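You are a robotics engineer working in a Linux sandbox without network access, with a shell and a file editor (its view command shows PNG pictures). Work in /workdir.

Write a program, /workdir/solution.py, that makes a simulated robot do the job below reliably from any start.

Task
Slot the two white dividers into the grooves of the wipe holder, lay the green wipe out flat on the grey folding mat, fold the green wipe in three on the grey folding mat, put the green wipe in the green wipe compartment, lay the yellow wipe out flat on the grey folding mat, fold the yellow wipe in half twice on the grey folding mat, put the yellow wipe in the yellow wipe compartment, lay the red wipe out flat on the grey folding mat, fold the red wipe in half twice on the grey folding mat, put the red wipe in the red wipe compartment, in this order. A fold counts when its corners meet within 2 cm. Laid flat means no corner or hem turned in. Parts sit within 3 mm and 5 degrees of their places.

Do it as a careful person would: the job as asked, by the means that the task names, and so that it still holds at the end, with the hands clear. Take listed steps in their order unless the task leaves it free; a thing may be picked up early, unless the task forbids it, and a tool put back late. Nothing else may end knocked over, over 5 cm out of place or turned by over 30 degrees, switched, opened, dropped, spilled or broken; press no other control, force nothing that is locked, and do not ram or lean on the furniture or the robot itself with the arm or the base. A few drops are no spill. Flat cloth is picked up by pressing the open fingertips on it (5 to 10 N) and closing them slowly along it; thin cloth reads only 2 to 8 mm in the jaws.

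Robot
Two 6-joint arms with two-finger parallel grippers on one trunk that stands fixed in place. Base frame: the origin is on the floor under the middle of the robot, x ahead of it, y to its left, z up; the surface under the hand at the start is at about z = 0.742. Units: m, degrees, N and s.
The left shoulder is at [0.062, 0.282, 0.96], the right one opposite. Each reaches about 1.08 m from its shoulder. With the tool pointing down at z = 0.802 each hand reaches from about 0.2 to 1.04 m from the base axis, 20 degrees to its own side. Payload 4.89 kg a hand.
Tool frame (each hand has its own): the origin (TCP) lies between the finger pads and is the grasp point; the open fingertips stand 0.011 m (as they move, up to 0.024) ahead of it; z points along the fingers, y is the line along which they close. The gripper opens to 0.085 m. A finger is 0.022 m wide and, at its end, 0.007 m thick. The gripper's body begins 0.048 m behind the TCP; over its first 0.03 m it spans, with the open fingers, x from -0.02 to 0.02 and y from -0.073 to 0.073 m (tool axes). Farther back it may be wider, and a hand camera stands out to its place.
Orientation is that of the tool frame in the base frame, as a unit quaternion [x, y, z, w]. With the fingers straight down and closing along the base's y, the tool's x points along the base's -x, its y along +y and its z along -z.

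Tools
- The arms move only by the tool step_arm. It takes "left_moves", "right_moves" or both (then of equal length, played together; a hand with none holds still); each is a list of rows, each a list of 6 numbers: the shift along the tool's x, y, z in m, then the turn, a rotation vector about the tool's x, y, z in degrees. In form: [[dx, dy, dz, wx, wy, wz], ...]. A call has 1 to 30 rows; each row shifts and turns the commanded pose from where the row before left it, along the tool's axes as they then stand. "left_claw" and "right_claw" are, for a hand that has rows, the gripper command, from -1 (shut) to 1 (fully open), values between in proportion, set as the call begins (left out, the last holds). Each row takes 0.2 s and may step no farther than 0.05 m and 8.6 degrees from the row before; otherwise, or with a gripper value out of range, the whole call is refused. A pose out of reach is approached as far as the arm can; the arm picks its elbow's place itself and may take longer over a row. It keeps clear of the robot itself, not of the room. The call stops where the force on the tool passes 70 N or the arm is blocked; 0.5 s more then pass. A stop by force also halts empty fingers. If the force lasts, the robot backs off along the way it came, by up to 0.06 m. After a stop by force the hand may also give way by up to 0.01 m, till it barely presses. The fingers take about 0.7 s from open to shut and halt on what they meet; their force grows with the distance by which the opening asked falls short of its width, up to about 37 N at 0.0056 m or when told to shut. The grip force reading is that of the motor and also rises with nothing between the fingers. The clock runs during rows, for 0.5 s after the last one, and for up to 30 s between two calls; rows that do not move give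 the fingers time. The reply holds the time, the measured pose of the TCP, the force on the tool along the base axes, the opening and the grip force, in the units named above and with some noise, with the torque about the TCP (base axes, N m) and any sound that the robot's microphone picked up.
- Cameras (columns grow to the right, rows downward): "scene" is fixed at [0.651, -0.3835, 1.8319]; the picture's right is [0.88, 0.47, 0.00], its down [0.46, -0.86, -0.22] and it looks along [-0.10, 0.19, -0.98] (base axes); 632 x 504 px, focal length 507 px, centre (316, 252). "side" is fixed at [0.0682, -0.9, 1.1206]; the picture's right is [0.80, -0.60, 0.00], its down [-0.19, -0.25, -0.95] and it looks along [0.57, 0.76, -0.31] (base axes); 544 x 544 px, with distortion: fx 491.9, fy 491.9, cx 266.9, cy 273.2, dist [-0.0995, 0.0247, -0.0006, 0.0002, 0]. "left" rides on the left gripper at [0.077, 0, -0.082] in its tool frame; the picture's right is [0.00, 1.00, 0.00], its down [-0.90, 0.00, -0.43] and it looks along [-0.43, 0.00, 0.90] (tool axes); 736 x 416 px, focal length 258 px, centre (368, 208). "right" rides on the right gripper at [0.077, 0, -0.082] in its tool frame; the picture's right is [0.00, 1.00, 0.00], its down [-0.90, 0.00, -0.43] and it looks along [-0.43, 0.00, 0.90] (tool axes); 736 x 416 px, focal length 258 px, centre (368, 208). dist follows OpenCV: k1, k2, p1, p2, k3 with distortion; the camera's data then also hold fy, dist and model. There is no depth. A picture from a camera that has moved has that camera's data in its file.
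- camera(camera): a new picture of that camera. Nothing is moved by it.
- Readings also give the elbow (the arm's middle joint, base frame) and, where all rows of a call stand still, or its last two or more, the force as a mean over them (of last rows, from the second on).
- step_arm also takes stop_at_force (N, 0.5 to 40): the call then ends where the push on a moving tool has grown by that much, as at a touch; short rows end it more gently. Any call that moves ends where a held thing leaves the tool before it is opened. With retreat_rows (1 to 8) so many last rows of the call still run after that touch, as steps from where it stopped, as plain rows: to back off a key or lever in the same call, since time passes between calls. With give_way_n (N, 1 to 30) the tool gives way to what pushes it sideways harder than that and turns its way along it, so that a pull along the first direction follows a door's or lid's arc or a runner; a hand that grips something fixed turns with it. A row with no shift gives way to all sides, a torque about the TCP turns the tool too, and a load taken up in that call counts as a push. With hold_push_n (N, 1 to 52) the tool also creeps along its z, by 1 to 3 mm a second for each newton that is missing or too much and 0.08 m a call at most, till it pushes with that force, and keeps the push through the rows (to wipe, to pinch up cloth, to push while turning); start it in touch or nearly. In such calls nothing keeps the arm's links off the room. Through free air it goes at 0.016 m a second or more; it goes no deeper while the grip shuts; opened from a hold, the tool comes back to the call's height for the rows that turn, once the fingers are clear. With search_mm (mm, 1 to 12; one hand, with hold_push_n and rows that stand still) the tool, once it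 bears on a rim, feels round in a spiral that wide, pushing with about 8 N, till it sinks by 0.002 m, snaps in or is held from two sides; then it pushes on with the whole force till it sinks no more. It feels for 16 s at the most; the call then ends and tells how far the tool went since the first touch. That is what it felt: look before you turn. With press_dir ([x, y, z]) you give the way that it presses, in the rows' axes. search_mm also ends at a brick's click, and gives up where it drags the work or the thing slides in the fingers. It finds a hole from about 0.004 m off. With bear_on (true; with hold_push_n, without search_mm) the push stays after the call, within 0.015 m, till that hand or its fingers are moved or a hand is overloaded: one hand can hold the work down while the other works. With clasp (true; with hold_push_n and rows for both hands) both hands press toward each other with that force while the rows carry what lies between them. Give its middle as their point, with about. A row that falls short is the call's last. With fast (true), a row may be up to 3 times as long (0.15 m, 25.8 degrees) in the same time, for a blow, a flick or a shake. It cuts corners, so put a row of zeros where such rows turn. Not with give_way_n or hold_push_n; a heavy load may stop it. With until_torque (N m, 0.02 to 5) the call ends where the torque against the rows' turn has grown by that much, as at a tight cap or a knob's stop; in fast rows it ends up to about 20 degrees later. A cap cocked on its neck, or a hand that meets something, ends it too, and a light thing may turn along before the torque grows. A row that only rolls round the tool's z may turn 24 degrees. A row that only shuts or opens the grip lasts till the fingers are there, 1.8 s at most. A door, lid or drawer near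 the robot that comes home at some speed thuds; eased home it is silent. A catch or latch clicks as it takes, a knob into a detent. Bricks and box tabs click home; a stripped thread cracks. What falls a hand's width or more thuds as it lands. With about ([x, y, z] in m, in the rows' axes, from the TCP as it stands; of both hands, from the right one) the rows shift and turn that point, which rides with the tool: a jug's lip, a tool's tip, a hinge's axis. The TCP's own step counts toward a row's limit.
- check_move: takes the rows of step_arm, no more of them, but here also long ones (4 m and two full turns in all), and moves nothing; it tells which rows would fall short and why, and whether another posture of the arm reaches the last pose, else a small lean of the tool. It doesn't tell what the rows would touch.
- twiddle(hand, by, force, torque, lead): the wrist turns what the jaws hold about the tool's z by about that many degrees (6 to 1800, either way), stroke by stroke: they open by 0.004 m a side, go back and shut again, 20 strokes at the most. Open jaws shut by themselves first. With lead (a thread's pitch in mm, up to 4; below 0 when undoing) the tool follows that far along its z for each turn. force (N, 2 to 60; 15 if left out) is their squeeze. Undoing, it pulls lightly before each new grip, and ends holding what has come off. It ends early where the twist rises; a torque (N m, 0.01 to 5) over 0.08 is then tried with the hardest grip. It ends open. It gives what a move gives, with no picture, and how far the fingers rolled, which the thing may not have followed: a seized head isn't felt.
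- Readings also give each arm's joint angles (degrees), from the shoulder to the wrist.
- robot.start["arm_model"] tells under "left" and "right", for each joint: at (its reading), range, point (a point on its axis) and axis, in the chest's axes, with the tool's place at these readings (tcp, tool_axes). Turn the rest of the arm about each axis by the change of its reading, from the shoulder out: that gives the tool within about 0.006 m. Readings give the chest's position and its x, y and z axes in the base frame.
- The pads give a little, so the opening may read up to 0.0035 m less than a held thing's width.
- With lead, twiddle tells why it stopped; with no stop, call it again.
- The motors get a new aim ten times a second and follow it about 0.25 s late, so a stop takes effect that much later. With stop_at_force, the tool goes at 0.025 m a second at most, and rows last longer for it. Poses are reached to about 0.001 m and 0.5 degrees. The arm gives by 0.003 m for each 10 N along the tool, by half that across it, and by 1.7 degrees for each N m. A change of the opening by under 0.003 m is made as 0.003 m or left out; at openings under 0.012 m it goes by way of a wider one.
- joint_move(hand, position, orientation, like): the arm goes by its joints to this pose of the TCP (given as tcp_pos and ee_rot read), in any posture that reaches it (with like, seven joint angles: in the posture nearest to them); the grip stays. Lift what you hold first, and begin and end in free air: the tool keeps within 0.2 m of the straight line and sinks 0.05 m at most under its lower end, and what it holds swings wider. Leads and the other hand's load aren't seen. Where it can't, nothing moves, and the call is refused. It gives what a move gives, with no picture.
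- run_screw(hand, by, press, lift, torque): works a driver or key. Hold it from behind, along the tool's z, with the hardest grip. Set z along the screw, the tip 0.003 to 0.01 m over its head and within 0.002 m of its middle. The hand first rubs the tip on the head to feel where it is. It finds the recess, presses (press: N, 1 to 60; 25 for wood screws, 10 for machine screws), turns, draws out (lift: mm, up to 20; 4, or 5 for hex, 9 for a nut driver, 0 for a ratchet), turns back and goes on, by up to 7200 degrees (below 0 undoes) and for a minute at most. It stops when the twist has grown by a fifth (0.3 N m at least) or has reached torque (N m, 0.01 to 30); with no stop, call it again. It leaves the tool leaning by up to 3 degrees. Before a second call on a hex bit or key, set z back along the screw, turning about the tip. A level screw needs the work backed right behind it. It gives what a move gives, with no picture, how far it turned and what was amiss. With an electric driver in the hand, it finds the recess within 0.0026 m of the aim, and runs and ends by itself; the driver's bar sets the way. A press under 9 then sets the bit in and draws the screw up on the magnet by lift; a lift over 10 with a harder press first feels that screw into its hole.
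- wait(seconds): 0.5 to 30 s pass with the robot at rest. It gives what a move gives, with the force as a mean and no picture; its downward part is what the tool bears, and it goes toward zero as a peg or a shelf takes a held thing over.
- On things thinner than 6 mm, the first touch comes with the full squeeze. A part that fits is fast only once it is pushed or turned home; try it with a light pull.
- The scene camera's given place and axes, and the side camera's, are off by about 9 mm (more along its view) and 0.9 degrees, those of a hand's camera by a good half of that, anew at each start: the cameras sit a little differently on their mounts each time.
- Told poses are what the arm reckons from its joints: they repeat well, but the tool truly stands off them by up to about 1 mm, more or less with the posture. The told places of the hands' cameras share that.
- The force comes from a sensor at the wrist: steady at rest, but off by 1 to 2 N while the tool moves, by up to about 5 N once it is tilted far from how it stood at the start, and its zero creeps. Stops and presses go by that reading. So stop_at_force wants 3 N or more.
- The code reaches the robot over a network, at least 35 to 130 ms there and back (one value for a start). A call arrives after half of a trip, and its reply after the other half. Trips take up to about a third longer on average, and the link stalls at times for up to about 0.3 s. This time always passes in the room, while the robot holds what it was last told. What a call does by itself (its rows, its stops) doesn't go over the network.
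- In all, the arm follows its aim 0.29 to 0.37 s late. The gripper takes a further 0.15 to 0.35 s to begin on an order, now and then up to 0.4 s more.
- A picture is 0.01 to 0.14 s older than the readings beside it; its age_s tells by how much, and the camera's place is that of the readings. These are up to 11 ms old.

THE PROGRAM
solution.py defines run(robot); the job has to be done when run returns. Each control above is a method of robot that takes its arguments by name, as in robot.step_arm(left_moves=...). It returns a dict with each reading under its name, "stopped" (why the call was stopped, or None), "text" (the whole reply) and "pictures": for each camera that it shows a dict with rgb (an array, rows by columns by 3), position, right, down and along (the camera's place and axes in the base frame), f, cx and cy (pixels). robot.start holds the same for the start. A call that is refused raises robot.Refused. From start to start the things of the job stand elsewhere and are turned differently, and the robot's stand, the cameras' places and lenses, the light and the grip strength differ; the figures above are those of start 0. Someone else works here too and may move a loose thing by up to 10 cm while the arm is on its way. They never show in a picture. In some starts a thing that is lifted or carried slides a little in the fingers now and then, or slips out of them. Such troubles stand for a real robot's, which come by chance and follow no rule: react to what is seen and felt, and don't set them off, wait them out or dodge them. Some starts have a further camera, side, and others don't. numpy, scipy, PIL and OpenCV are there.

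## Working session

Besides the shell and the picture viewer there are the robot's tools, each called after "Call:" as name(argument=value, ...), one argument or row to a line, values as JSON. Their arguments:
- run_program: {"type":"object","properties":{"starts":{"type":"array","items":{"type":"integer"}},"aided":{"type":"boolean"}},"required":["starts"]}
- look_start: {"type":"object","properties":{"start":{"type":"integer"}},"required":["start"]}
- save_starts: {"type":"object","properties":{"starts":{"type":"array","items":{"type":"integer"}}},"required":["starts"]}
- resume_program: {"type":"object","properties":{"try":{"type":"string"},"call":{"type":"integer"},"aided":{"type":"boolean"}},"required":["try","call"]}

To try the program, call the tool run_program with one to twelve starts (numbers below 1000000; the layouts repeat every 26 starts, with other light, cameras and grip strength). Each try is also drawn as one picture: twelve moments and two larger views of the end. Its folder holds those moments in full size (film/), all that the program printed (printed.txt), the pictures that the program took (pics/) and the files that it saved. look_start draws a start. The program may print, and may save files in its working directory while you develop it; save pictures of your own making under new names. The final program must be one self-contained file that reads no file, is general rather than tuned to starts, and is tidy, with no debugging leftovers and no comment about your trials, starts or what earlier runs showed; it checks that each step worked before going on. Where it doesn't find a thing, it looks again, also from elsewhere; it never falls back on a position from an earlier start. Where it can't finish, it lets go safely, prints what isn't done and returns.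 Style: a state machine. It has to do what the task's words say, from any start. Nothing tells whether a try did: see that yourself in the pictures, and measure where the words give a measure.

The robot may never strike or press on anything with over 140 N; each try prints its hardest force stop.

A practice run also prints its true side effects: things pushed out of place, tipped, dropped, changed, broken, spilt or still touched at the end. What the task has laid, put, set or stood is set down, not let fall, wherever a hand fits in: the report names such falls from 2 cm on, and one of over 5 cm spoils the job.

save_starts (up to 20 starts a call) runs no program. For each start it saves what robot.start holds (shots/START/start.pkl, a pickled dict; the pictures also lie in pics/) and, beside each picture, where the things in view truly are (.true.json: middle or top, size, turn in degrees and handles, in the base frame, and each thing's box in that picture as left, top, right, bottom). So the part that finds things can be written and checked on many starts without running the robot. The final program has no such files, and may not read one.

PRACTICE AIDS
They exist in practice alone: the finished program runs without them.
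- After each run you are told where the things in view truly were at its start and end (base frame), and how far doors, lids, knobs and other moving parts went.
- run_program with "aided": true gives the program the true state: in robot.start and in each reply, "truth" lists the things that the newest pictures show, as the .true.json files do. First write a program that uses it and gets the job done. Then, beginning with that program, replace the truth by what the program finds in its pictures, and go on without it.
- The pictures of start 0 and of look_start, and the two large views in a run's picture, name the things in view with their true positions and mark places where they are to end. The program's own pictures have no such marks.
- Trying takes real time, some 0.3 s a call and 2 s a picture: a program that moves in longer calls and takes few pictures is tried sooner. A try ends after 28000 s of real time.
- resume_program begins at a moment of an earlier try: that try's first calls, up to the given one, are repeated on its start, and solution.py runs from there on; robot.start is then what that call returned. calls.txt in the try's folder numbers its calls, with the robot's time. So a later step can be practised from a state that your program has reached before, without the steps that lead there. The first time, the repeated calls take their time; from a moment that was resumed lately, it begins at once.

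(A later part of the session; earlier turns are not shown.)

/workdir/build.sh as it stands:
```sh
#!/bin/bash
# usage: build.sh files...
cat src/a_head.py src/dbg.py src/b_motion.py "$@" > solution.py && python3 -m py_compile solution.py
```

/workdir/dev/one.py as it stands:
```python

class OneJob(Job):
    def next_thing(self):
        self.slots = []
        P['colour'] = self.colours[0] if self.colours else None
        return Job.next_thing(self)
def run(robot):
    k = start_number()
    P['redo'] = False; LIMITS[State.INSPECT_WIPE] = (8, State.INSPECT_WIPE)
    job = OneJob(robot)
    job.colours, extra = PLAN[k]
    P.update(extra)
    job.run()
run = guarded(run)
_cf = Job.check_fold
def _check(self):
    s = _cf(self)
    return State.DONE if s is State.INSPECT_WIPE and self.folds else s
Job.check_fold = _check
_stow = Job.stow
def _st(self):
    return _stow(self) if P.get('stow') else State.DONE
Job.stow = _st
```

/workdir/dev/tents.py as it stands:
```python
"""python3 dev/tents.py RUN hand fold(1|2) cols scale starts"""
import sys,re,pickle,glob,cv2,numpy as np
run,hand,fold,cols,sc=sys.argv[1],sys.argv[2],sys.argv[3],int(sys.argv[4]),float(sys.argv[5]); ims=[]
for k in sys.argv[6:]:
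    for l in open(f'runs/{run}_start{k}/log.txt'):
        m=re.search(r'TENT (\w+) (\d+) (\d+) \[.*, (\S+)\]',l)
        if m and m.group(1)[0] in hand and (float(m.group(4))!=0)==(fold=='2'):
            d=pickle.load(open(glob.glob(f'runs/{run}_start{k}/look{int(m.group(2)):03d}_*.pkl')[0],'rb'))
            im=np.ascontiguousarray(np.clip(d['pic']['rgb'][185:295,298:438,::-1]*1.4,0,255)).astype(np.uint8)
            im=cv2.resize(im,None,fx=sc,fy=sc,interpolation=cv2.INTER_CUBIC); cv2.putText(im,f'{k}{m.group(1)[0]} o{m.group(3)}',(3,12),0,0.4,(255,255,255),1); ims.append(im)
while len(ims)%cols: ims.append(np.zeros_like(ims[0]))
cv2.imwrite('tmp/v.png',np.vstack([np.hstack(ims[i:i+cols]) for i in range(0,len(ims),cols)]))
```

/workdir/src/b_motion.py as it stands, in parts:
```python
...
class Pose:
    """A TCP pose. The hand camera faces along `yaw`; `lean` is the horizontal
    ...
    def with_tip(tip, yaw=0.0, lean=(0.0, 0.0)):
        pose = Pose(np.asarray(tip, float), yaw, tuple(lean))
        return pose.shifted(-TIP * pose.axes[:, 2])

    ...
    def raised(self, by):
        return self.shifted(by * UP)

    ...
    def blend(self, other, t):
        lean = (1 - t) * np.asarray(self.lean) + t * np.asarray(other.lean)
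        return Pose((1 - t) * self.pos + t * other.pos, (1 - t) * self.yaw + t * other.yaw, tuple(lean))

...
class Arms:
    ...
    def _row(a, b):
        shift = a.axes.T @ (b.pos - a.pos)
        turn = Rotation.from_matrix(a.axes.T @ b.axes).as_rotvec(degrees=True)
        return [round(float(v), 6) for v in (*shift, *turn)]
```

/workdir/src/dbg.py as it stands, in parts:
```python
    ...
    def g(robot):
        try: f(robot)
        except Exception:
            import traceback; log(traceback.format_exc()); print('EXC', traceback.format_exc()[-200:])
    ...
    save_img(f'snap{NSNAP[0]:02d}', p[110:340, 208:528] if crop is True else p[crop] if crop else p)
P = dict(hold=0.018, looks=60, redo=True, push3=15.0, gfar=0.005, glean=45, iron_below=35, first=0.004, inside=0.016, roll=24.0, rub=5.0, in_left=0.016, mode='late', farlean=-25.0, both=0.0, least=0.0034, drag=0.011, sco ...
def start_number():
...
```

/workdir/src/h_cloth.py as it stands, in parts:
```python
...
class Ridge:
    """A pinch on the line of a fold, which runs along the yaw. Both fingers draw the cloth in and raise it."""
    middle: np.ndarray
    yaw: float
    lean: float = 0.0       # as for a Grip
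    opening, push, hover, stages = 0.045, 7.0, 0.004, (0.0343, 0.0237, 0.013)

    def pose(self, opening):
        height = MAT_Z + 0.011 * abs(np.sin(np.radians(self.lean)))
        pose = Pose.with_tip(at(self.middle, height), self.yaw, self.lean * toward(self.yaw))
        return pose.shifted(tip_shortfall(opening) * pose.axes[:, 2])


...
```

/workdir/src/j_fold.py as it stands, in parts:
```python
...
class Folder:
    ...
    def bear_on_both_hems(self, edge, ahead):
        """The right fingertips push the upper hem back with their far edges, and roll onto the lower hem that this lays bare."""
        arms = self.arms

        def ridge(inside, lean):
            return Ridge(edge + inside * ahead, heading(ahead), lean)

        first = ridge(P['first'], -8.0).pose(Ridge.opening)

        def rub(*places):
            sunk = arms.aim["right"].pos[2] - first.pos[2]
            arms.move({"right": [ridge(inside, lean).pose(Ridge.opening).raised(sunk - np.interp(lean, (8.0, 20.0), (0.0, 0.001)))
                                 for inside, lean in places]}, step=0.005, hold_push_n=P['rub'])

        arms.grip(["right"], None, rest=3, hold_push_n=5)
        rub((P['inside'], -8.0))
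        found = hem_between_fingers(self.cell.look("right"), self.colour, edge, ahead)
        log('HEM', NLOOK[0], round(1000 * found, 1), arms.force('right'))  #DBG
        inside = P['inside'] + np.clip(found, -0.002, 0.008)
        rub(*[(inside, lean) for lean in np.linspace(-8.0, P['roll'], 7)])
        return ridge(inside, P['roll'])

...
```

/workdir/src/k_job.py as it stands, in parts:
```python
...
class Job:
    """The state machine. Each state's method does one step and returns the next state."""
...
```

View /workdir/tmp/v.png

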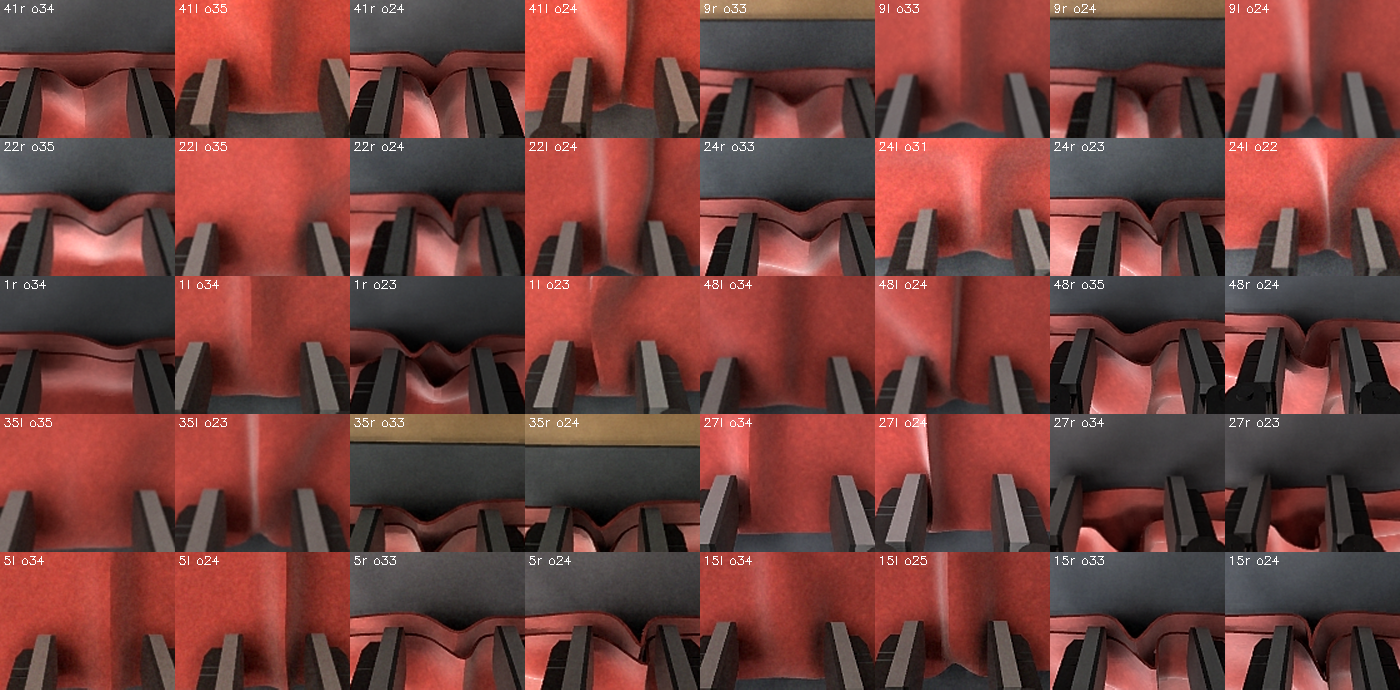

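```bash
cd /workdir && sed -i "s/mode='late'/mode='press'/" src/dbg.py && python3 - <<'E'
p='src/h_cloth.py'; s=open(p).read()
s=s.replace('''    lean: float = 0.0       # as for a Grip
    opening, push, hover, stages = 0.045, 7.0, 0.004, (0.0343, 0.0237, 0.013)''','''    lean: float = 0.0       # as for a Grip
    push: float = 7.0
    opening, hover, stages = 0.045, 0.004, (0.0343, 0.0237, 0.013)''')
open(p,'w').write(s)
p='src/j_fold.py'; s=open(p).read()
s=s.replace("        return ridge(inside, P['roll'])","        return replace(ridge(inside, P['roll']), push=P['rpush'])")
open(p,'w').write(s)
E
cat > dev/plan.py <<'E'
A, B = dict(first=0.0035, inside=0.016), dict(first=0.002, inside=0.017, roll=26.0, rpush=11.0)
PLAN = {41:(['red'],B), 48:(['red'],B), 9:(['red'],B), 35:(['red'],A), 27:(['red'],A), 22:(['red'],B), 23:(['red'],A), 5:(['red'],A), 24:(['red'],A), 15:(['red'],B), 49:(['red'],B), 1:(['red'],A)}
E
./build.sh src/[c-k]_*.py dev/plan.py dev/one.py && python3 -c "import ast;ast.parse(open('solution.py').read())"
```

```text
(no output)
```

Call:
run_program(
  starts=[41,48,9,35,27,22,23,5,24,15,49,1],
  aided=true,
)

```text
start 41: the program ran to its end; ended at 237 s after 131 calls; force stops 0; side effects: none; picture: runs/096_start41/film.png
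truly, at the start (base frame, m): white divider middle [0.801, -0.465, 0.78], turned -90.0 degrees; white divider middle [0.845, -0.465, 0.78], turned -90.0 degrees; green wipe middle [0.879, -0.055, 0.755], its own corners [[0.899, -0.02, 0.741], [0.836, 0.043, 0.754], [0.821, -0.149, 0.741], [0.955, -0.166, 0.743]], 35% lying open; grey folding mat top [0.588, -0.105, 0.741], turned -90.0 degrees; green wipe compartment top [0.694, -0.473, 0.744], turned -90.0 degrees; yellow wipe middle [0.502, 0.266, 0.754], its own corners [[0.509, 0.233, 0.741], [0.572, 0.181, 0.751], [0.485, 0.322, 0.751], [0.423, 0.372, 0.742]], 31% lying open; yellow wipe compartment top [0.532, -0.387, 0.744], turned -90.0 degrees; red wipe middle [0.824, 0.27, 0.757], its own corners [[0.802, 0.282, 0.741], [0.737, 0.228, 0.759], [0.847, 0.274, 0.764], [0.929, 0.318, 0.744]], 28% lying open; red wipe compartment top [0.532, -0.559, 0.744], turned -90.0 degrees
truly, at the end (base frame, m): white divider middle [0.801, -0.465, 0.78], turned -90.0 degrees; white divider middle [0.845, -0.465, 0.78], turned -90.0 degrees; green wipe middle [0.879, -0.055, 0.755], its own corners [[0.899, -0.02, 0.741], [0.836, 0.043, 0.754], [0.821, -0.149, 0.741], [0.955, -0.166, 0.743]], 35% lying open; grey folding mat top [0.588, -0.105, 0.741], turned -90.0 degrees; green wipe compartment top [0.694, -0.473, 0.744], turned -90.0 degrees; yellow wipe middle [0.502, 0.266, 0.754], its own corners [[0.509, 0.233, 0.741], [0.572, 0.181, 0.751], [0.485, 0.322, 0.751], [0.423, 0.372, 0.742]], 31% lying open; yellow wipe compartment top [0.532, -0.387, 0.744], turned -90.0 degrees; red wipe middle [0.542, -0.055, 0.747], its own corners [[0.477, -0.098, 0.753], [0.471, -0.109, 0.746], [0.476, -0.126, 0.754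], [0.495, -0.127, 0.755]], 27% lying open; red wipe compartment top [0.532, -0.559, 0.744], turned -90.0 degrees
Not done: the red wipe

start 48: the program ran to its end; ended at 274 s after 167 calls; force stops 0; side effects: none; picture: runs/096_start48/film.png
truly, at the start (base frame, m): white divider middle [0.701, -0.365, 0.78], turned -90.0 degrees; white divider middle [0.745, -0.365, 0.78], turned -90.0 degrees; green wipe middle [0.773, 0.045, 0.754], its own corners [[0.785, 0.086, 0.741], [0.719, 0.136, 0.751], [0.746, -0.054, 0.741], [0.844, -0.058, 0.743]], 34% lying open; grey folding mat top [0.488, -0.005, 0.741], turned -90.0 degrees; green wipe compartment top [0.594, -0.373, 0.744], turned -90.0 degrees; yellow wipe middle [0.43, 0.308, 0.756], its own corners [[0.41, 0.272, 0.741], [0.478, 0.209, 0.756], [0.455, 0.411, 0.741], [0.35, 0.363, 0.742]], 28% lying open; yellow wipe compartment top [0.432, -0.287, 0.744], turned -90.0 degrees; red wipe middle [0.723, 0.384, 0.755], its own corners [[0.694, 0.367, 0.741], [0.644, 0.306, 0.748], [0.828, 0.401, 0.741], [0.799, 0.49, 0.742]], 35% lying open; red wipe compartment top [0.432, -0.459, 0.744], turned -90.0 degrees
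truly, at the end (base frame, m): white divider middle [0.701, -0.365, 0.78], turned -90.0 degrees; white divider middle [0.745, -0.365, 0.78], turned -90.0 degrees; green wipe middle [0.773, 0.045, 0.754], its own corners [[0.785, 0.086, 0.741], [0.719, 0.136, 0.751], [0.746, -0.054, 0.741], [0.844, -0.058, 0.743]], 34% lying open; grey folding mat top [0.488, -0.005, 0.741], turned -90.0 degrees; green wipe compartment top [0.594, -0.373, 0.744], turned -90.0 degrees; yellow wipe middle [0.43, 0.308, 0.756], its own corners [[0.41, 0.272, 0.741], [0.478, 0.209, 0.756], [0.455, 0.411, 0.741], [0.35, 0.363, 0.742]], 28% lying open; yellow wipe compartment top [0.432, -0.287, 0.744], turned -90.0 degrees; red wipe middle [0.495, 0.008, 0.751], its own corners [[0.426, -0.089, 0.744], [0.418, 0.099, 0.742], [0.42, 0.101, 0.743], [0.429, -0.076, 0.752]], 38% lying open; red wipe compartment top [0.432, -0.459, 0.744], turned -90.0 degrees
fold: a hand met something on its way
Not done: the red wipe

start 9: the program ran to its end; ended at 184 s after 110 calls; force stops 0; side effects: none; picture: runs/096_start9/film.png
truly, at the start (base frame, m): white divider middle [0.851, -0.315, 0.78], turned -90.0 degrees; white divider middle [0.895, -0.315, 0.78], turned -90.0 degrees; green wipe middle [0.945, 0.1, 0.756], its own corners [[0.969, 0.131, 0.741], [0.907, 0.194, 0.763], [0.848, 0.034, 0.741], [0.963, -0.002, 0.745]], 31% lying open; grey folding mat top [0.638, 0.045, 0.741], turned -90.0 degrees; green wipe compartment top [0.744, -0.323, 0.744], turned -90.0 degrees; yellow wipe middle [0.548, 0.394, 0.756], its own corners [[0.52, 0.358, 0.741], [0.583, 0.293, 0.75], [0.608, 0.481, 0.741], [0.471, 0.508, 0.744]], 36% lying open; yellow wipe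 compartment top [0.582, -0.237, 0.744], turned -90.0 degrees; red wipe middle [0.806, 0.421, 0.756], its own corners [[0.778, 0.449, 0.741], [0.701, 0.412, 0.753], [0.884, 0.385, 0.742], [0.916, 0.487, 0.746]], 35% lying open; red wipe compartment top [0.582, -0.409, 0.744], turned -90.0 degrees
truly, at the end (base frame, m): white divider middle [0.851, -0.315, 0.78], turned -90.0 degrees; white divider middle [0.895, -0.315, 0.78], turned -90.0 degrees; green wipe middle [0.945, 0.1, 0.756], its own corners [[0.969, 0.131, 0.741], [0.907, 0.194, 0.763], [0.848, 0.034, 0.741], [0.963, -0.002, 0.745]], 31% lying open; grey folding mat top [0.638, 0.045, 0.741], turned -90.0 degrees; green wipe compartment top [0.744, -0.323, 0.744], turned -90.0 degrees; yellow wipe middle [0.548, 0.394, 0.756], its own corners [[0.52, 0.358, 0.741], [0.583, 0.293, 0.75], [0.608, 0.481, 0.741], [0.471, 0.508, 0.744]], 36% lying open; yellow wipe compartment top [0.582, -0.237, 0.744], turned -90.0 degrees; red wipe middle [0.564, -0.004, 0.746], its own corners [[0.493, -0.069, 0.755], [0.506, -0.069, 0.762], [0.513, -0.076, 0.742], [0.493, -0.062, 0.751]], 27% lying open; red wipe compartment top [0.582, -0.409, 0.744], turned -90.0 degrees
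Not done: the red wipe

start 35: the program ran to its end; ended at 170 s after 112 calls; force stops 0; side effects: none; picture: runs/096_start35/film.png
truly, at the start (base frame, m): white divider middle [0.851, -0.315, 0.78], turned -90.0 degrees; white divider middle [0.895, -0.315, 0.78], turned -90.0 degrees; green wipe middle [0.945, 0.1, 0.756], its own corners [[0.969, 0.131, 0.741], [0.907, 0.194, 0.763], [0.848, 0.034, 0.741], [0.963, -0.002, 0.745]], 31% lying open; grey folding mat top [0.638, 0.045, 0.741], turned -90.0 degrees; green wipe compartment top [0.744, -0.323, 0.744], turned -90.0 degrees; yellow wipe middle [0.548, 0.394, 0.756], its own corners [[0.52, 0.358, 0.741], [0.583, 0.293, 0.75], [0.608, 0.481, 0.741], [0.471, 0.508, 0.744]], 36% lying open; yellow wipe compartment top [0.582, -0.237, 0.744], turned -90.0 degrees; red wipe middle [0.806, 0.421, 0.756], its own corners [[0.778, 0.449, 0.741], [0.701, 0.412, 0.753], [0.884, 0.385, 0.742], [0.916, 0.487, 0.746]], 35% lying open; red wipe compartment top [0.582, -0.409, 0.744], turned -90.0 degrees
truly, at the end (base frame, m): white divider middle [0.851, -0.315, 0.78], turned -90.0 degrees; white divider middle [0.895, -0.315, 0.78], turned -90.0 degrees; green wipe middle [0.945, 0.1, 0.756], its own corners [[0.969, 0.131, 0.741], [0.907, 0.194, 0.763], [0.848, 0.034, 0.741], [0.963, -0.002, 0.745]], 31% lying open; grey folding mat top [0.638, 0.045, 0.741], turned -90.0 degrees; green wipe compartment top [0.744, -0.323, 0.744], turned -90.0 degrees; yellow wipe middle [0.548, 0.394, 0.756], its own corners [[0.52, 0.358, 0.741], [0.583, 0.293, 0.75], [0.608, 0.481, 0.741], [0.471, 0.508, 0.744]], 36% lying open; yellow wipe compartment top [0.582, -0.237, 0.744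], turned -90.0 degrees; red wipe middle [0.563, -0.003, 0.748], its own corners [[0.495, -0.073, 0.75], [0.493, -0.061, 0.744], [0.502, -0.058, 0.742], [0.504, -0.061, 0.748]], 26% lying open; red wipe compartment top [0.582, -0.409, 0.744], turned -90.0 degrees
Not done: the red wipe

start 27: the program ran to its end; ended at 171 s after 109 calls; force stops 0; side effects: none; picture: runs/096_start27/film.png
truly, at the start (base frame, m): white divider middle [0.751, -0.365, 0.78], turned -90.0 degrees; white divider middle [0.795, -0.365, 0.78], turned -90.0 degrees; green wipe middle [0.838, 0.109, 0.756], its own corners [[0.867, 0.136, 0.741], [0.816, 0.206, 0.761], [0.777, 0.029, 0.741], [0.871, 0.016, 0.743]], 26% lying open; grey folding mat top [0.538, -0.005, 0.741], turned -90.0 degrees; green wipe compartment top [0.644, -0.373, 0.744], turned -90.0 degrees; yellow wipe middle [0.483, 0.299, 0.756], its own corners [[0.458, 0.273, 0.741], [0.521, 0.206, 0.758], [0.549, 0.387, 0.741], [0.451, 0.408, 0.742]], 30% lying open; yellow wipe compartment top [0.482, -0.287, 0.744], turned -90.0 degrees; red wipe middle [0.72, 0.341, 0.755], its own corners [[0.682, 0.363, 0.741], [0.62, 0.293, 0.756], [0.81, 0.301, 0.741], [0.819, 0.417, 0.742]], 33% lying open; red wipe compartment top [0.482, -0.459, 0.744], turned -90.0 degrees
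truly, at the end (base frame, m): white divider middle [0.751, -0.365, 0.78], turned -90.0 degrees; white divider middle [0.795, -0.365, 0.78], turned -90.0 degrees; green wipe middle [0.838, 0.109, 0.756], its own corners [[0.867, 0.136, 0.741], [0.816, 0.206, 0.761], [0.777, 0.029, 0.741], [0.871, 0.016, 0.743]], 26% lying open; grey folding mat top [0.538, -0.005, 0.741], turned -90.0 degrees; green wipe compartment top [0.644, -0.373, 0.744], turned -90.0 degrees; yellow wipe middle [0.483, 0.299, 0.756], its own corners [[0.458, 0.273, 0.741], [0.521, 0.206, 0.758], [0.549, 0.387, 0.741], [0.451, 0.408, 0.742]], 30% lying open; yellow wipe compartment top [0.482, -0.287, 0.744], turned -90.0 degrees; red wipe middle [0.548, -0.027, 0.746], its own corners [[0.489, -0.089, 0.742], [0.477, -0.088, 0.747], [0.476, -0.093, 0.75], [0.487, -0.09, 0.756]], 26% lying open; red wipe compartment top [0.482, -0.459, 0.744], turned -90.0 degrees
Not done: the red wipe

start 22: the program ran to its end; ended at 177 s after 109 calls; force stops 0; side effects: none; picture: runs/096_start22/film.png
truly, at the start (base frame, m): white divider middle [0.701, -0.365, 0.78], turned -90.0 degrees; white divider middle [0.745, -0.365, 0.78], turned -90.0 degrees; green wipe middle [0.773, 0.044, 0.754], its own corners [[0.785, 0.085, 0.741], [0.719, 0.136, 0.751], [0.746, -0.054, 0.741], [0.843, -0.058, 0.743]], 34% lying open; grey folding mat top [0.488, -0.005, 0.741], turned -90.0 degrees; green wipe compartment top [0.594, -0.373, 0.744], turned -90.0 degrees; yellow wipe middle [0.43, 0.308, 0.756], its own corners [[0.41, 0.272, 0.741], [0.478, 0.209, 0.756], [0.455, 0.411, 0.741], [0.35, 0.363, 0.742]], 28% lying open; yellow wipe compartment top [0.432, -0.287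, 0.744], turned -90.0 degrees; red wipe middle [0.723, 0.383, 0.755], its own corners [[0.694, 0.367, 0.741], [0.645, 0.306, 0.748], [0.828, 0.4, 0.741], [0.799, 0.49, 0.742]], 35% lying open; red wipe compartment top [0.432, -0.459, 0.744], turned -90.0 degrees
truly, at the end (base frame, m): white divider middle [0.701, -0.365, 0.78], turned -90.0 degrees; white divider middle [0.745, -0.365, 0.78], turned -90.0 degrees; green wipe middle [0.773, 0.044, 0.754], its own corners [[0.785, 0.085, 0.741], [0.719, 0.136, 0.751], [0.746, -0.054, 0.741], [0.843, -0.058, 0.743]], 34% lying open; grey folding mat top [0.488, -0.005, 0.741], turned -90.0 degrees; green wipe compartment top [0.594, -0.373, 0.744], turned -90.0 degrees; yellow wipe middle [0.43, 0.308, 0.756], its own corners [[0.41, 0.272, 0.741], [0.478, 0.209, 0.755], [0.455, 0.411, 0.741], [0.35, 0.363, 0.742]], 28% lying open; yellow wipe compartment top [0.432, -0.287, 0.744], turned -90.0 degrees; red wipe middle [0.513, -0.031, 0.747], its own corners [[0.448, -0.09, 0.758], [0.457, -0.097, 0.743], [0.443, -0.094, 0.744], [0.443, -0.097, 0.751]], 26% lying open; red wipe compartment top [0.432, -0.459, 0.744], turned -90.0 degrees
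Not done: the red wipe

start 23: the program ran to its end; ended at 210 s after 131 calls; force stops 0; side effects: none; picture: runs/096_start23/film.png
truly, at the start (base frame, m): white divider middle [0.751, -0.465, 0.78], turned -90.0 degrees; white divider middle [0.795, -0.465, 0.78], turned -90.0 degrees; green wipe middle [0.848, 0.019, 0.757], its own corners [[0.874, 0.054, 0.741], [0.816, 0.109, 0.757], [0.859, -0.016, 0.741], [0.899, -0.078, 0.743]], 25% lying open; grey folding mat top [0.538, -0.105, 0.741], turned -90.0 degrees; green wipe compartment top [0.644, -0.473, 0.744], turned -90.0 degrees; yellow wipe middle [0.479, 0.278, 0.757], its own corners [[0.471, 0.247, 0.741], [0.559, 0.216, 0.751], [0.514, 0.382, 0.741], [0.384, 0.355, 0.741]], 33% lying open; yellow wipe compartment top [0.482, -0.387, 0.744], turned -90.0 degrees; red wipe middle [0.72, 0.24, 0.755], its own corners [[0.682, 0.263, 0.741], [0.62, 0.193, 0.756], [0.81, 0.2, 0.741], [0.819, 0.316, 0.742]], 33% lying open; red wipe compartment top [0.482, -0.559, 0.744], turned -90.0 degrees
truly, at the end (base frame, m): white divider middle [0.751, -0.465, 0.78], turned -90.0 degrees; white divider middle [0.795, -0.465, 0.78], turned -90.0 degrees; green wipe middle [0.848, 0.019, 0.757], its own corners [[0.874, 0.054, 0.741], [0.816, 0.109, 0.757], [0.859, -0.016, 0.741], [0.899, -0.078, 0.743]], 25% lying open; grey folding mat top [0.538, -0.105, 0.741], turned -90.0 degrees; green wipe compartment top [0.644, -0.473, 0.744], turned -90.0 degrees; yellow wipe middle [0.479, 0.278, 0.757], its own corners [[0.471, 0.247, 0.741], [0.559, 0.216, 0.751], [0.514, 0.382, 0.741], [0.384, 0.355, 0.741]], 33% lying open; yellow wipe compartment top [0.482, -0.387,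 0.744], turned -90.0 degrees; red wipe middle [0.547, -0.055, 0.748], its own corners [[0.486, -0.101, 0.742], [0.48, -0.107, 0.759], [0.475, -0.128, 0.742], [0.476, -0.108, 0.744]], 27% lying open; red wipe compartment top [0.482, -0.559, 0.744], turned -90.0 degrees
Not done: the red wipe

start 5: the program ran to its end; ended at 173 s after 109 calls; force stops 0; side effects: none; picture: runs/096_start5/film.png
truly, at the start (base frame, m): white divider middle [0.801, -0.365, 0.78], turned -90.0 degrees; white divider middle [0.845, -0.365, 0.78], turned -90.0 degrees; green wipe middle [0.883, 0.09, 0.757], its own corners [[0.896, 0.126, 0.741], [0.83, 0.182, 0.761], [0.881, -0.026, 0.75], [0.893, 0.008, 0.741]], 28% lying open; grey folding mat top [0.588, -0.005, 0.741], turned -90.0 degrees; green wipe compartment top [0.694, -0.373, 0.744], turned -90.0 degrees; yellow wipe middle [0.545, 0.321, 0.755], its own corners [[0.543, 0.292, 0.741], [0.601, 0.228, 0.755], [0.515, 0.383, 0.743], [0.524, 0.403, 0.741]], 26% lying open; yellow wipe compartment top [0.532, -0.287, 0.744], turned -90.0 degrees; red wipe middle [0.814, 0.385, 0.754], its own corners [[0.773, 0.41, 0.741], [0.715, 0.346, 0.751], [0.909, 0.335, 0.741], [0.929, 0.454, 0.743]], 33% lying open; red wipe compartment top [0.532, -0.459, 0.744], turned -90.0 degrees
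truly, at the end (base frame, m): white divider middle [0.801, -0.365, 0.78], turned -90.0 degrees; white divider middle [0.845, -0.365, 0.78], turned -90.0 degrees; green wipe middle [0.883, 0.09, 0.757], its own corners [[0.896, 0.126, 0.741], [0.83, 0.182, 0.761], [0.881, -0.026, 0.75], [0.893, 0.008, 0.741]], 28% lying open; grey folding mat top [0.588, -0.005, 0.741], turned -90.0 degrees; green wipe compartment top [0.694, -0.373, 0.744], turned -90.0 degrees; yellow wipe middle [0.545, 0.321, 0.755], its own corners [[0.543, 0.292, 0.741], [0.601, 0.228, 0.755], [0.515, 0.383, 0.743], [0.524, 0.403, 0.741]], 26% lying open; yellow wipe compartment top [0.532, -0.287, 0.744], turned -90.0 degrees; red wipe middle [0.547, -0.024, 0.748], its own corners [[0.476, -0.094, 0.746], [0.482, -0.081, 0.749], [0.486, -0.071, 0.742], [0.498, -0.096, 0.762]], 27% lying open; red wipe compartment top [0.532, -0.459, 0.744], turned -90.0 degrees
Not done: the red wipe

start 24: the program ran to its end; ended at 152 s after 92 calls; force stops 0; side effects: none; picture: runs/096_start24/film.png
truly, at the start (base frame, m): white divider middle [0.801, -0.465, 0.78], turned -90.0 degrees; white divider middle [0.845, -0.465, 0.78], turned -90.0 degrees; green wipe middle [0.909, 0.005, 0.755], its own corners [[0.916, 0.046, 0.741], [0.874, 0.11, 0.754], [0.9, -0.082, 0.745], [0.988, -0.037, 0.743]], 29% lying open; grey folding mat top [0.588, -0.105, 0.741], turned -90.0 degrees; green wipe compartment top [0.694, -0.473, 0.744], turned -90.0 degrees; yellow wipe middle [0.526, 0.265, 0.755], its own corners [[0.499, 0.227, 0.741], [0.56, 0.16, 0.755], [0.589, 0.354, 0.741], [0.443, 0.379, 0.743]], 38% lying open; yellow wipe compartment top [0.532, -0.387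, 0.744], turned -90.0 degrees; red wipe middle [0.77, 0.24, 0.755], its own corners [[0.732, 0.263, 0.741], [0.67, 0.193, 0.756], [0.86, 0.2, 0.741], [0.869, 0.316, 0.742]], 33% lying open; red wipe compartment top [0.532, -0.559, 0.744], turned -90.0 degrees
truly, at the end (base frame, m): white divider middle [0.801, -0.465, 0.78], turned -90.0 degrees; white divider middle [0.845, -0.465, 0.78], turned -90.0 degrees; green wipe middle [0.909, 0.005, 0.755], its own corners [[0.916, 0.046, 0.741], [0.874, 0.11, 0.754], [0.9, -0.082, 0.745], [0.988, -0.037, 0.743]], 29% lying open; grey folding mat top [0.588, -0.105, 0.741], turned -90.0 degrees; green wipe compartment top [0.694, -0.473, 0.744], turned -90.0 degrees; yellow wipe middle [0.526, 0.265, 0.755], its own corners [[0.499, 0.227, 0.741], [0.56, 0.16, 0.755], [0.589, 0.354, 0.741], [0.443, 0.379, 0.743]], 38% lying open; yellow wipe compartment top [0.532, -0.387, 0.744], turned -90.0 degrees; red wipe middle [0.543, -0.059, 0.745], its own corners [[0.477, -0.127, 0.744], [0.494, -0.128, 0.743], [0.48, -0.128, 0.748], [0.477, -0.127, 0.746]], 26% lying open; red wipe compartment top [0.532, -0.559, 0.744], turned -90.0 degrees
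Not done: the red wipe

start 15: the program ran to its end; ended at 209 s after 130 calls; force stops 0; side effects: none; picture: runs/096_start15/film.png
truly, at the start (base frame, m): white divider middle [0.801, -0.465, 0.78], turned -90.0 degrees; white divider middle [0.845, -0.465, 0.78], turned -90.0 degrees; green wipe middle [0.879, -0.055, 0.755], its own corners [[0.899, -0.019, 0.741], [0.836, 0.044, 0.754], [0.821, -0.149, 0.741], [0.955, -0.166, 0.743]], 35% lying open; grey folding mat top [0.588, -0.105, 0.741], turned -90.0 degrees; green wipe compartment top [0.694, -0.473, 0.744], turned -90.0 degrees; yellow wipe middle [0.502, 0.266, 0.754], its own corners [[0.509, 0.233, 0.741], [0.572, 0.181, 0.751], [0.485, 0.322, 0.751], [0.422, 0.372, 0.742]], 31% lying open; yellow wipe compartment top [0.532, -0.387, 0.744], turned -90.0 degrees; red wipe middle [0.824, 0.271, 0.757], its own corners [[0.801, 0.282, 0.741], [0.737, 0.229, 0.759], [0.847, 0.274, 0.764], [0.929, 0.318, 0.744]], 28% lying open; red wipe compartment top [0.532, -0.559, 0.744], turned -90.0 degrees
truly, at the end (base frame, m): white divider middle [0.801, -0.465, 0.78], turned -90.0 degrees; white divider middle [0.845, -0.465, 0.78], turned -90.0 degrees; green wipe middle [0.879, -0.055, 0.755], its own corners [[0.899, -0.019, 0.741], [0.836, 0.044, 0.754], [0.821, -0.149, 0.741], [0.955, -0.166, 0.743]], 35% lying open; grey folding mat top [0.588, -0.105, 0.741], turned -90.0 degrees; green wipe compartment top [0.694, -0.473, 0.744], turned -90.0 degrees; yellow wipe middle [0.502, 0.266, 0.754], its own corners [[0.509, 0.233, 0.741], [0.572, 0.181, 0.751], [0.485, 0.322, 0.751], [0.422, 0.372, 0.742]], 31% lying open; yellow wipe compartment top [0.532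, -0.387, 0.744], turned -90.0 degrees; red wipe middle [0.549, -0.052, 0.748], its own corners [[0.477, -0.102, 0.743], [0.463, -0.091, 0.742], [0.488, -0.131, 0.753], [0.516, -0.13, 0.75]], 29% lying open; red wipe compartment top [0.532, -0.559, 0.744], turned -90.0 degrees
Not done: the red wipe

start 49: the program ran to its end; ended at 184 s after 112 calls; force stops 0; side effects: none; picture: runs/096_start49/film.png
truly, at the start (base frame, m): white divider middle [0.751, -0.465, 0.78], turned -90.0 degrees; white divider middle [0.795, -0.465, 0.78], turned -90.0 degrees; green wipe middle [0.848, 0.02, 0.757], its own corners [[0.874, 0.055, 0.741], [0.815, 0.109, 0.757], [0.859, -0.016, 0.741], [0.899, -0.077, 0.743]], 25% lying open; grey folding mat top [0.538, -0.105, 0.741], turned -90.0 degrees; green wipe compartment top [0.644, -0.473, 0.744], turned -90.0 degrees; yellow wipe middle [0.479, 0.278, 0.757], its own corners [[0.471, 0.247, 0.741], [0.559, 0.216, 0.751], [0.514, 0.382, 0.741], [0.384, 0.355, 0.741]], 33% lying open; yellow wipe compartment top [0.482, -0.387, 0.744], turned -90.0 degrees; red wipe middle [0.72, 0.241, 0.755], its own corners [[0.682, 0.263, 0.741], [0.62, 0.193, 0.756], [0.81, 0.201, 0.741], [0.819, 0.317, 0.742]], 33% lying open; red wipe compartment top [0.482, -0.559, 0.744], turned -90.0 degrees
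truly, at the end (base frame, m): white divider middle [0.751, -0.465, 0.78], turned -90.0 degrees; white divider middle [0.795, -0.465, 0.78], turned -90.0 degrees; green wipe middle [0.848, 0.02, 0.757], its own corners [[0.874, 0.055, 0.741], [0.815, 0.109, 0.757], [0.859, -0.016, 0.741], [0.899, -0.077, 0.743]], 25% lying open; grey folding mat top [0.538, -0.105, 0.741], turned -90.0 degrees; green wipe compartment top [0.644, -0.473, 0.744], turned -90.0 degrees; yellow wipe middle [0.479, 0.278, 0.757], its own corners [[0.471, 0.247, 0.741], [0.559, 0.216, 0.751], [0.514, 0.382, 0.741], [0.384, 0.355, 0.741]], 33% lying open; yellow wipe compartment top [0.482, -0.387, 0.744], turned -90.0 degrees; red wipe middle [0.548, -0.058, 0.745], its own corners [[0.489, -0.123, 0.744], [0.48, -0.121, 0.742], [0.48, -0.127, 0.746], [0.493, -0.119, 0.762]], 27% lying open; red wipe compartment top [0.482, -0.559, 0.744], turned -90.0 degrees
Not done: the red wipe

start 1: the program ran to its end; ended at 195 s after 124 calls; force stops 0; side effects: none; picture: runs/096_start1/film.png
truly, at the start (base frame, m): white divider middle [0.751, -0.365, 0.78], turned -90.0 degrees; white divider middle [0.795, -0.365, 0.78], turned -90.0 degrees; green wipe middle [0.838, 0.109, 0.756], its own corners [[0.867, 0.136, 0.741], [0.816, 0.205, 0.761], [0.777, 0.029, 0.741], [0.871, 0.015, 0.743]], 26% lying open; grey folding mat top [0.538, -0.005, 0.741], turned -90.0 degrees; green wipe compartment top [0.644, -0.373, 0.744], turned -90.0 degrees; yellow wipe middle [0.483, 0.298, 0.756], its own corners [[0.459, 0.273, 0.741], [0.521, 0.205, 0.758], [0.55, 0.387, 0.741], [0.451, 0.408, 0.742]], 30% lying open; yellow wipe compartment top [0.482, -0.287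, 0.744], turned -90.0 degrees; red wipe middle [0.72, 0.34, 0.755], its own corners [[0.682, 0.363, 0.741], [0.62, 0.293, 0.756], [0.81, 0.3, 0.741], [0.819, 0.416, 0.742]], 33% lying open; red wipe compartment top [0.482, -0.459, 0.744], turned -90.0 degrees
truly, at the end (base frame, m): white divider middle [0.751, -0.365, 0.78], turned -90.0 degrees; white divider middle [0.795, -0.365, 0.78], turned -90.0 degrees; green wipe middle [0.838, 0.109, 0.756], its own corners [[0.867, 0.136, 0.741], [0.816, 0.205, 0.761], [0.777, 0.029, 0.741], [0.871, 0.015, 0.743]], 26% lying open; grey folding mat top [0.538, -0.005, 0.741], turned -90.0 degrees; green wipe compartment top [0.644, -0.373, 0.744], turned -90.0 degrees; yellow wipe middle [0.483, 0.298, 0.756], its own corners [[0.458, 0.273, 0.741], [0.523, 0.206, 0.758], [0.55, 0.387, 0.741], [0.451, 0.408, 0.742]], 30% lying open; yellow wipe compartment top [0.482, -0.287, 0.744], turned -90.0 degrees; red wipe middle [0.548, -0.024, 0.746], its own corners [[0.477, -0.079, 0.753], [0.489, -0.091, 0.744], [0.476, -0.087, 0.744], [0.475, -0.082, 0.744]], 26% lying open; red wipe compartment top [0.482, -0.459, 0.744], turned -90.0 degrees
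spread: the pinch did not catch the wipe
Not done: the red wipe
```

```bash
cd /workdir; S="35 27 23 5 24 1 41 48 9 22 15 49"; python3 dev/stage2.py 096 $S | cut -c1-220; for k in $S; do echo -n "$k: "; grep -hE "PINCH.*'R', -?2|HEM|FAILED|TRUE look2" runs/096_start$k/log.txt | sed -E 's/(-?[0-9]+,-?[0-9]+,-?[0-9]+ ){4}//g' | cut -c9-90 | tr '\n' ' '; echo; done; python3 dev/tents.py 096 lr 2 8 1.25 $S
```

```text
 35 l1 u-2,2,0,-0 v-5,0,3,2 | pd u-6,6,1,-1 v-4,-0,2,2 | hg u-8,5,8,-5 v-6,10,-3,-1 | l2 u-6,4,6,-4 v-2,10,-2,-5
 27 l1 u-3,3,0,-0 v-2,0,1,1 | pd u-4,4,0,-0 v-4,1,2,1 | hg u-7,6,7,-7 v-4,4,2,-3 | l2 u-5,6,5,-7 v0,3,-2,-1
 23 l1 u-2,2,-0,0 v-4,1,2,2 | pd u-1,1,0,-0 v-2,11,-2,-6 | hg u0,2,-2,-1 v-13,16,4,-7 | l2 u-1,4,3,-7 v-4,17,-3,-10
  5 l1 u-6,6,-2,2 v0,1,0,-2 | pd u-10,10,1,-1 v2,-0,2,-4 | hg u-12,10,4,-2 v9,6,-3,-12 | l2 u-12,10,4,-0 v10,8,-4,-14
 24 l1 u1,-1,0,-0 v2,0,-0,-2 | pd u-0,0,4,-4 v-0,1,1,-1 | hg u-4,6,8,-10 v0,0,-3,2 | l2 u2,5,5,-12 v0,-0,-0,0
  1 l1 u1,-1,0,0 v-0,0,0,-0 | pd u-0,0,2,-2 v-7,-2,6,4 | hg u-1,3,5,-8 v-2,2,-2,2 | l2 u2,4,3,-10 v-6,-3,2,6
 41 l1 u1,-1,4,-4 v-1,1,2,-2 | pd u-1,1,5,-5 v-12,0,8,2 | hg u-3,7,6,-11 v-20,-4,14,11 | l2 u3,9,4,-15 v-17,-6,11,12
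 48 l1 u3,-3,4,-4 v-1,1,0,-1 | pd u0,-0,6,-6 v4,6,-4,-6 | l1 u1,-1,6,-6 v3,5,-3,-6
  9 l1 u-4,4,-0,0 v-1,-0,2,-0 | pd u-6,6,2,-2 v-3,0,1,2 | hg u-12,13,8,-9 v4,2,-10,4 | l2 u-5,8,8,-12 v0,0,-7,7
 22 l1 u0,-0,2,-2 v-2,1,1,0 | pd u-2,2,2,-2 v-6,1,3,2 | hg u-4,5,7,-9 v-3,4,-3,2 | l2 u-0,5,5,-9 v-4,2,-0,2
 15 l1 u0,-0,2,-2 v-1,1,0,-1 | pd u-0,0,6,-6 v-14,-6,12,8 | hg u4,21,-3,-23 v-11,-23,23,11 | l2 u9,23,-2,-30 v-12,-22,18,16
 49 l1 u-4,4,-0,0 v-6,2,2,3 | pd u-4,4,-0,0 v-6,4,2,0 | hg u-9,7,3,-2 v-1,3,2,-3 | l2 u-8,6,6,-4 v-4,4,-2,0
35: HEM 24 3.0 [-3.4  0.3  6.8] PINCH [('r', 'R', 24, 0.0036), ('l', 'R', -25, 0.0044)] TRUE look2 r 0.26 max2d 17 3d 18 
27: HEM 23 -0.5 [-3.9  0.7  8.3] PINCH [('r', 'R', 24, 0.0036), ('l', 'R', -25, 0.002)] TRUE look2 r 0.26 max2d 14 3d 16 
23: HEM 25 0.5 [-3.3  0.5  5.6] PINCH [('r', 'R', 24, 0.0047), ('l', 'R', -25, 0.0036)] TRUE look2 r 0.27 max2d 29 3d 29 
5: HEM 23 0.0 [-2.  -0.2  6.1] PINCH [('r', 'R', 24, 0.004), ('l', 'R', -25, 0.0032)] TRUE look2 r 0.27 max2d 28 3d 34 
24: HEM 21 0.5 [-2.9  0.9  6.3] PINCH [('r', 'R', 24, 0.0036), ('l', 'R', -25, 0.0036)] TRUE look2 r 0.26 max2d 17 3d 17 
1: FAILED the pinch did not catch the wipe HEM 25 1.5 [-3.9 -0.2  8.6] PINCH [('r', 'R', 24, 0.0036), ('l', 'R', -25, 0.0068)] TRUE look2 r 0.26 max2d 17 3d 19 
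41: HEM 25 0.0 [-3.1  0.1  6.4] PINCH [('r', 'R', 26, 0.0053), ('l', 'R', -25, 0.0032)] TRUE look2 r 0.27 max2d 34 3d 34 
48: HEM 29 0.5 [-2.9 -0.4  5.8] PINCH [('r', 'R', 26, 0.004), ('l', 'R', -25, 0.0015)] FAILED a hand met something on its way 
9: HEM 23 1.0 [-3.2  0.4  4.9] PINCH [('r', 'R', 26, 0.004), ('l', 'R', -25, 0.0068)] TRUE look2 r 0.27 max2d 24 3d 26 
22: HEM 23 0.0 [-3.1  0.3  5.9] PINCH [('r', 'R', 26, 0.004), ('l', 'R', -25, 0.0067)] TRUE look2 r 0.26 max2d 14 3d 19 
15: HEM 25 -0.5 [-3.   0.3  7. ] PINCH [('r', 'R', 26, 0.0017), ('l', 'R', -25, 0.0029)] TRUE look2 r 0.29 max2d 31 3d 33 
49: HEM 23 0.5 [-3.  -1.2  5.5] PINCH [('r', 'R', 26, 0.004), ('l', 'R', -25, 0.0032)] TRUE look2 r 0.27 max2d 15 3d 24 
```

View /workdir/tmp/v.png

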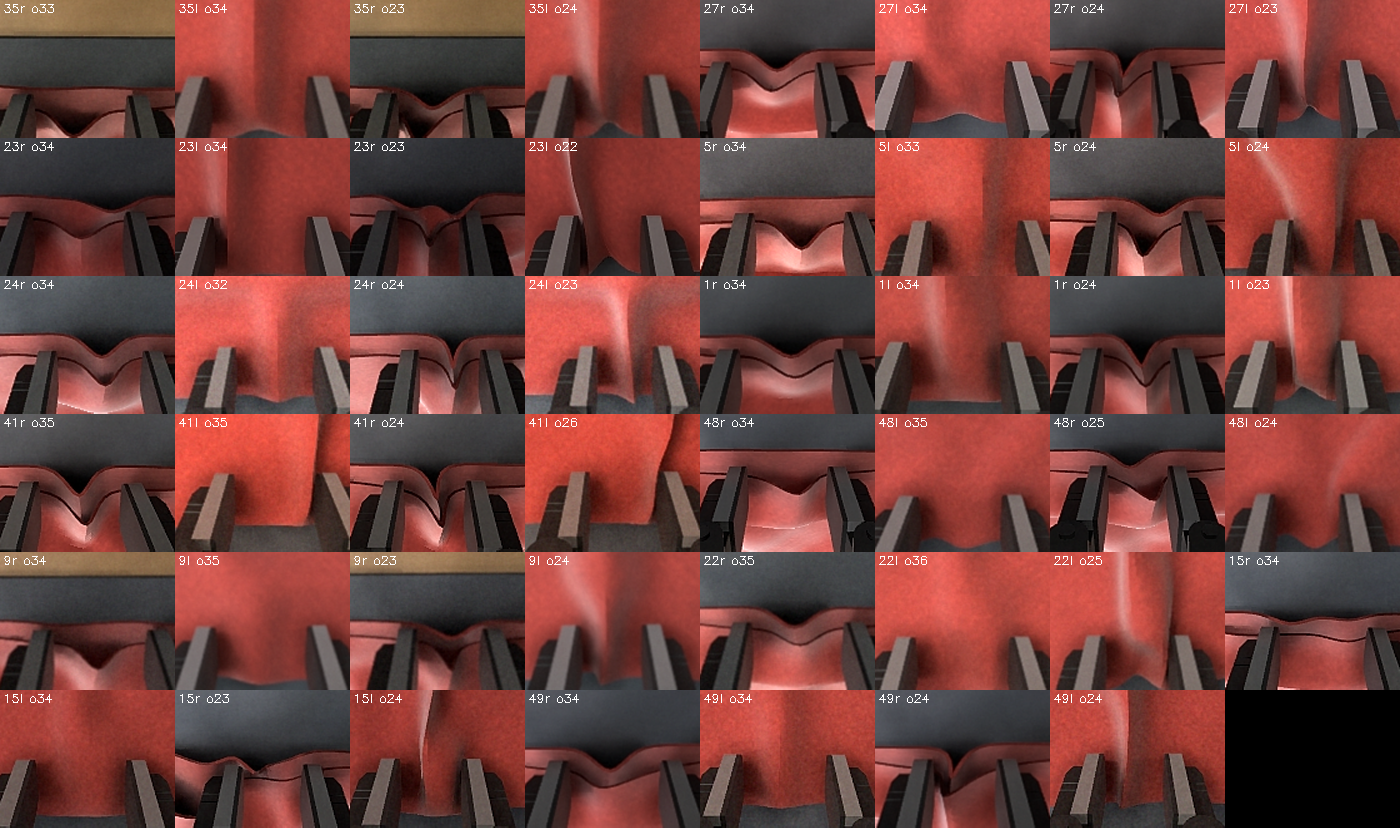

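```bash
cd /workdir && cat dev/restore.py dev/xv.py | head -40; cat > dev/e40.py <<'E'

def run(robot):
    job = Job(robot); cell = job.cell; arms = cell.arms
    for x, y in ((0.47, -0.03), (0.53, -0.09)):
      for ryaw in (0.0, 180.0, -180.0):
        out = []
        for a, b in ((24, -25), (24, -12), (24, 0), (24, 8), (16, -12), (16, 0), (10, -10), (10, 0), (0, 0), (-8, -25), (-8, -15), (-8, -5)):
            goals = {"right": Pose.with_tip((x, y, 0.80), ryaw, (a, 0.0)), "left": Pose.with_tip((x + 0.109, y, 0.80), 0.0, (b, 0.0))}
            over = {h: g.raised(0.1) for h, g in goals.items()}
            paths = {h: [arms.aim[h].blend(over[h], t) for t in (0.0, 0.25, 0.5, 0.75, 1.0)] + [goals[h]] for h in goals}
            try: t = robot.check_move(**{h + "_moves": [arms._row(p, q) for p, q in zip(P_, P_[1:])] for h, P_ in paths.items()})['text']
            except robot.Refused as e: t = 'R' + str(e)
            out.append(f"{a},{b}:" + ('ok' if t.startswith('every') else 'MEET' if 'other arm' in t else 'x'))
        print(x, y, ryaw, ' '.join(out))
E
./build.sh src/[c-k]_*.py dev/e40.py
```

```text
def restore(robot, run_dir):
    import glob
    k = int(run_dir.split('start')[1]) % 26
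    if 'arm_model' not in robot.start:
        s0 = pickle.load(open(f'/workdir/shots/{k}/start.pkl', 'rb'))
        robot.start['arm_model'] = s0['arm_model']
        robot.start.setdefault('chest position', s0['chest position'])
    cell = Cell(robot)
    for f in sorted(glob.glob(f'/workdir/runs/{run_dir}/look*.pkl')):
        d = pickle.load(open(f, 'rb'))
        if d['mat'] is None: continue
        cell.errors[d['name']], cell.gains[d['name']] = d['error'], d['gains']
        cell.mat, cell.holder = Frame(*d['mat']), Frame(*d['holder'])
    return cell


def variant():
    """atomic counter"""
    for k in range(100):
        try:
            os.mkdir(f'/workdir/tmp/var/{k}'); return k
        except FileExistsError: pass
def corners(cell, colour, tag):
    t = TRUTH.get(colour + ' wipe'); dbg_fold(cell, colour, tag + ' top %.0f' % (1000 * (t['top_z'] - MAT_Z)))
def see(cell, colour, tag, height=0.45, hand='left'):
    v = cell.look_at(hand, cell.mat.origin, height); corners(cell, colour, tag)
    s = Sheet(wipe_shape(v, colour, cell.holder, cell.mat.origin)[0])
    log('OUT', (1000 * cell.mat.local(s.in_frame(cell.mat))).round().astype(int).tolist())
    return s
```

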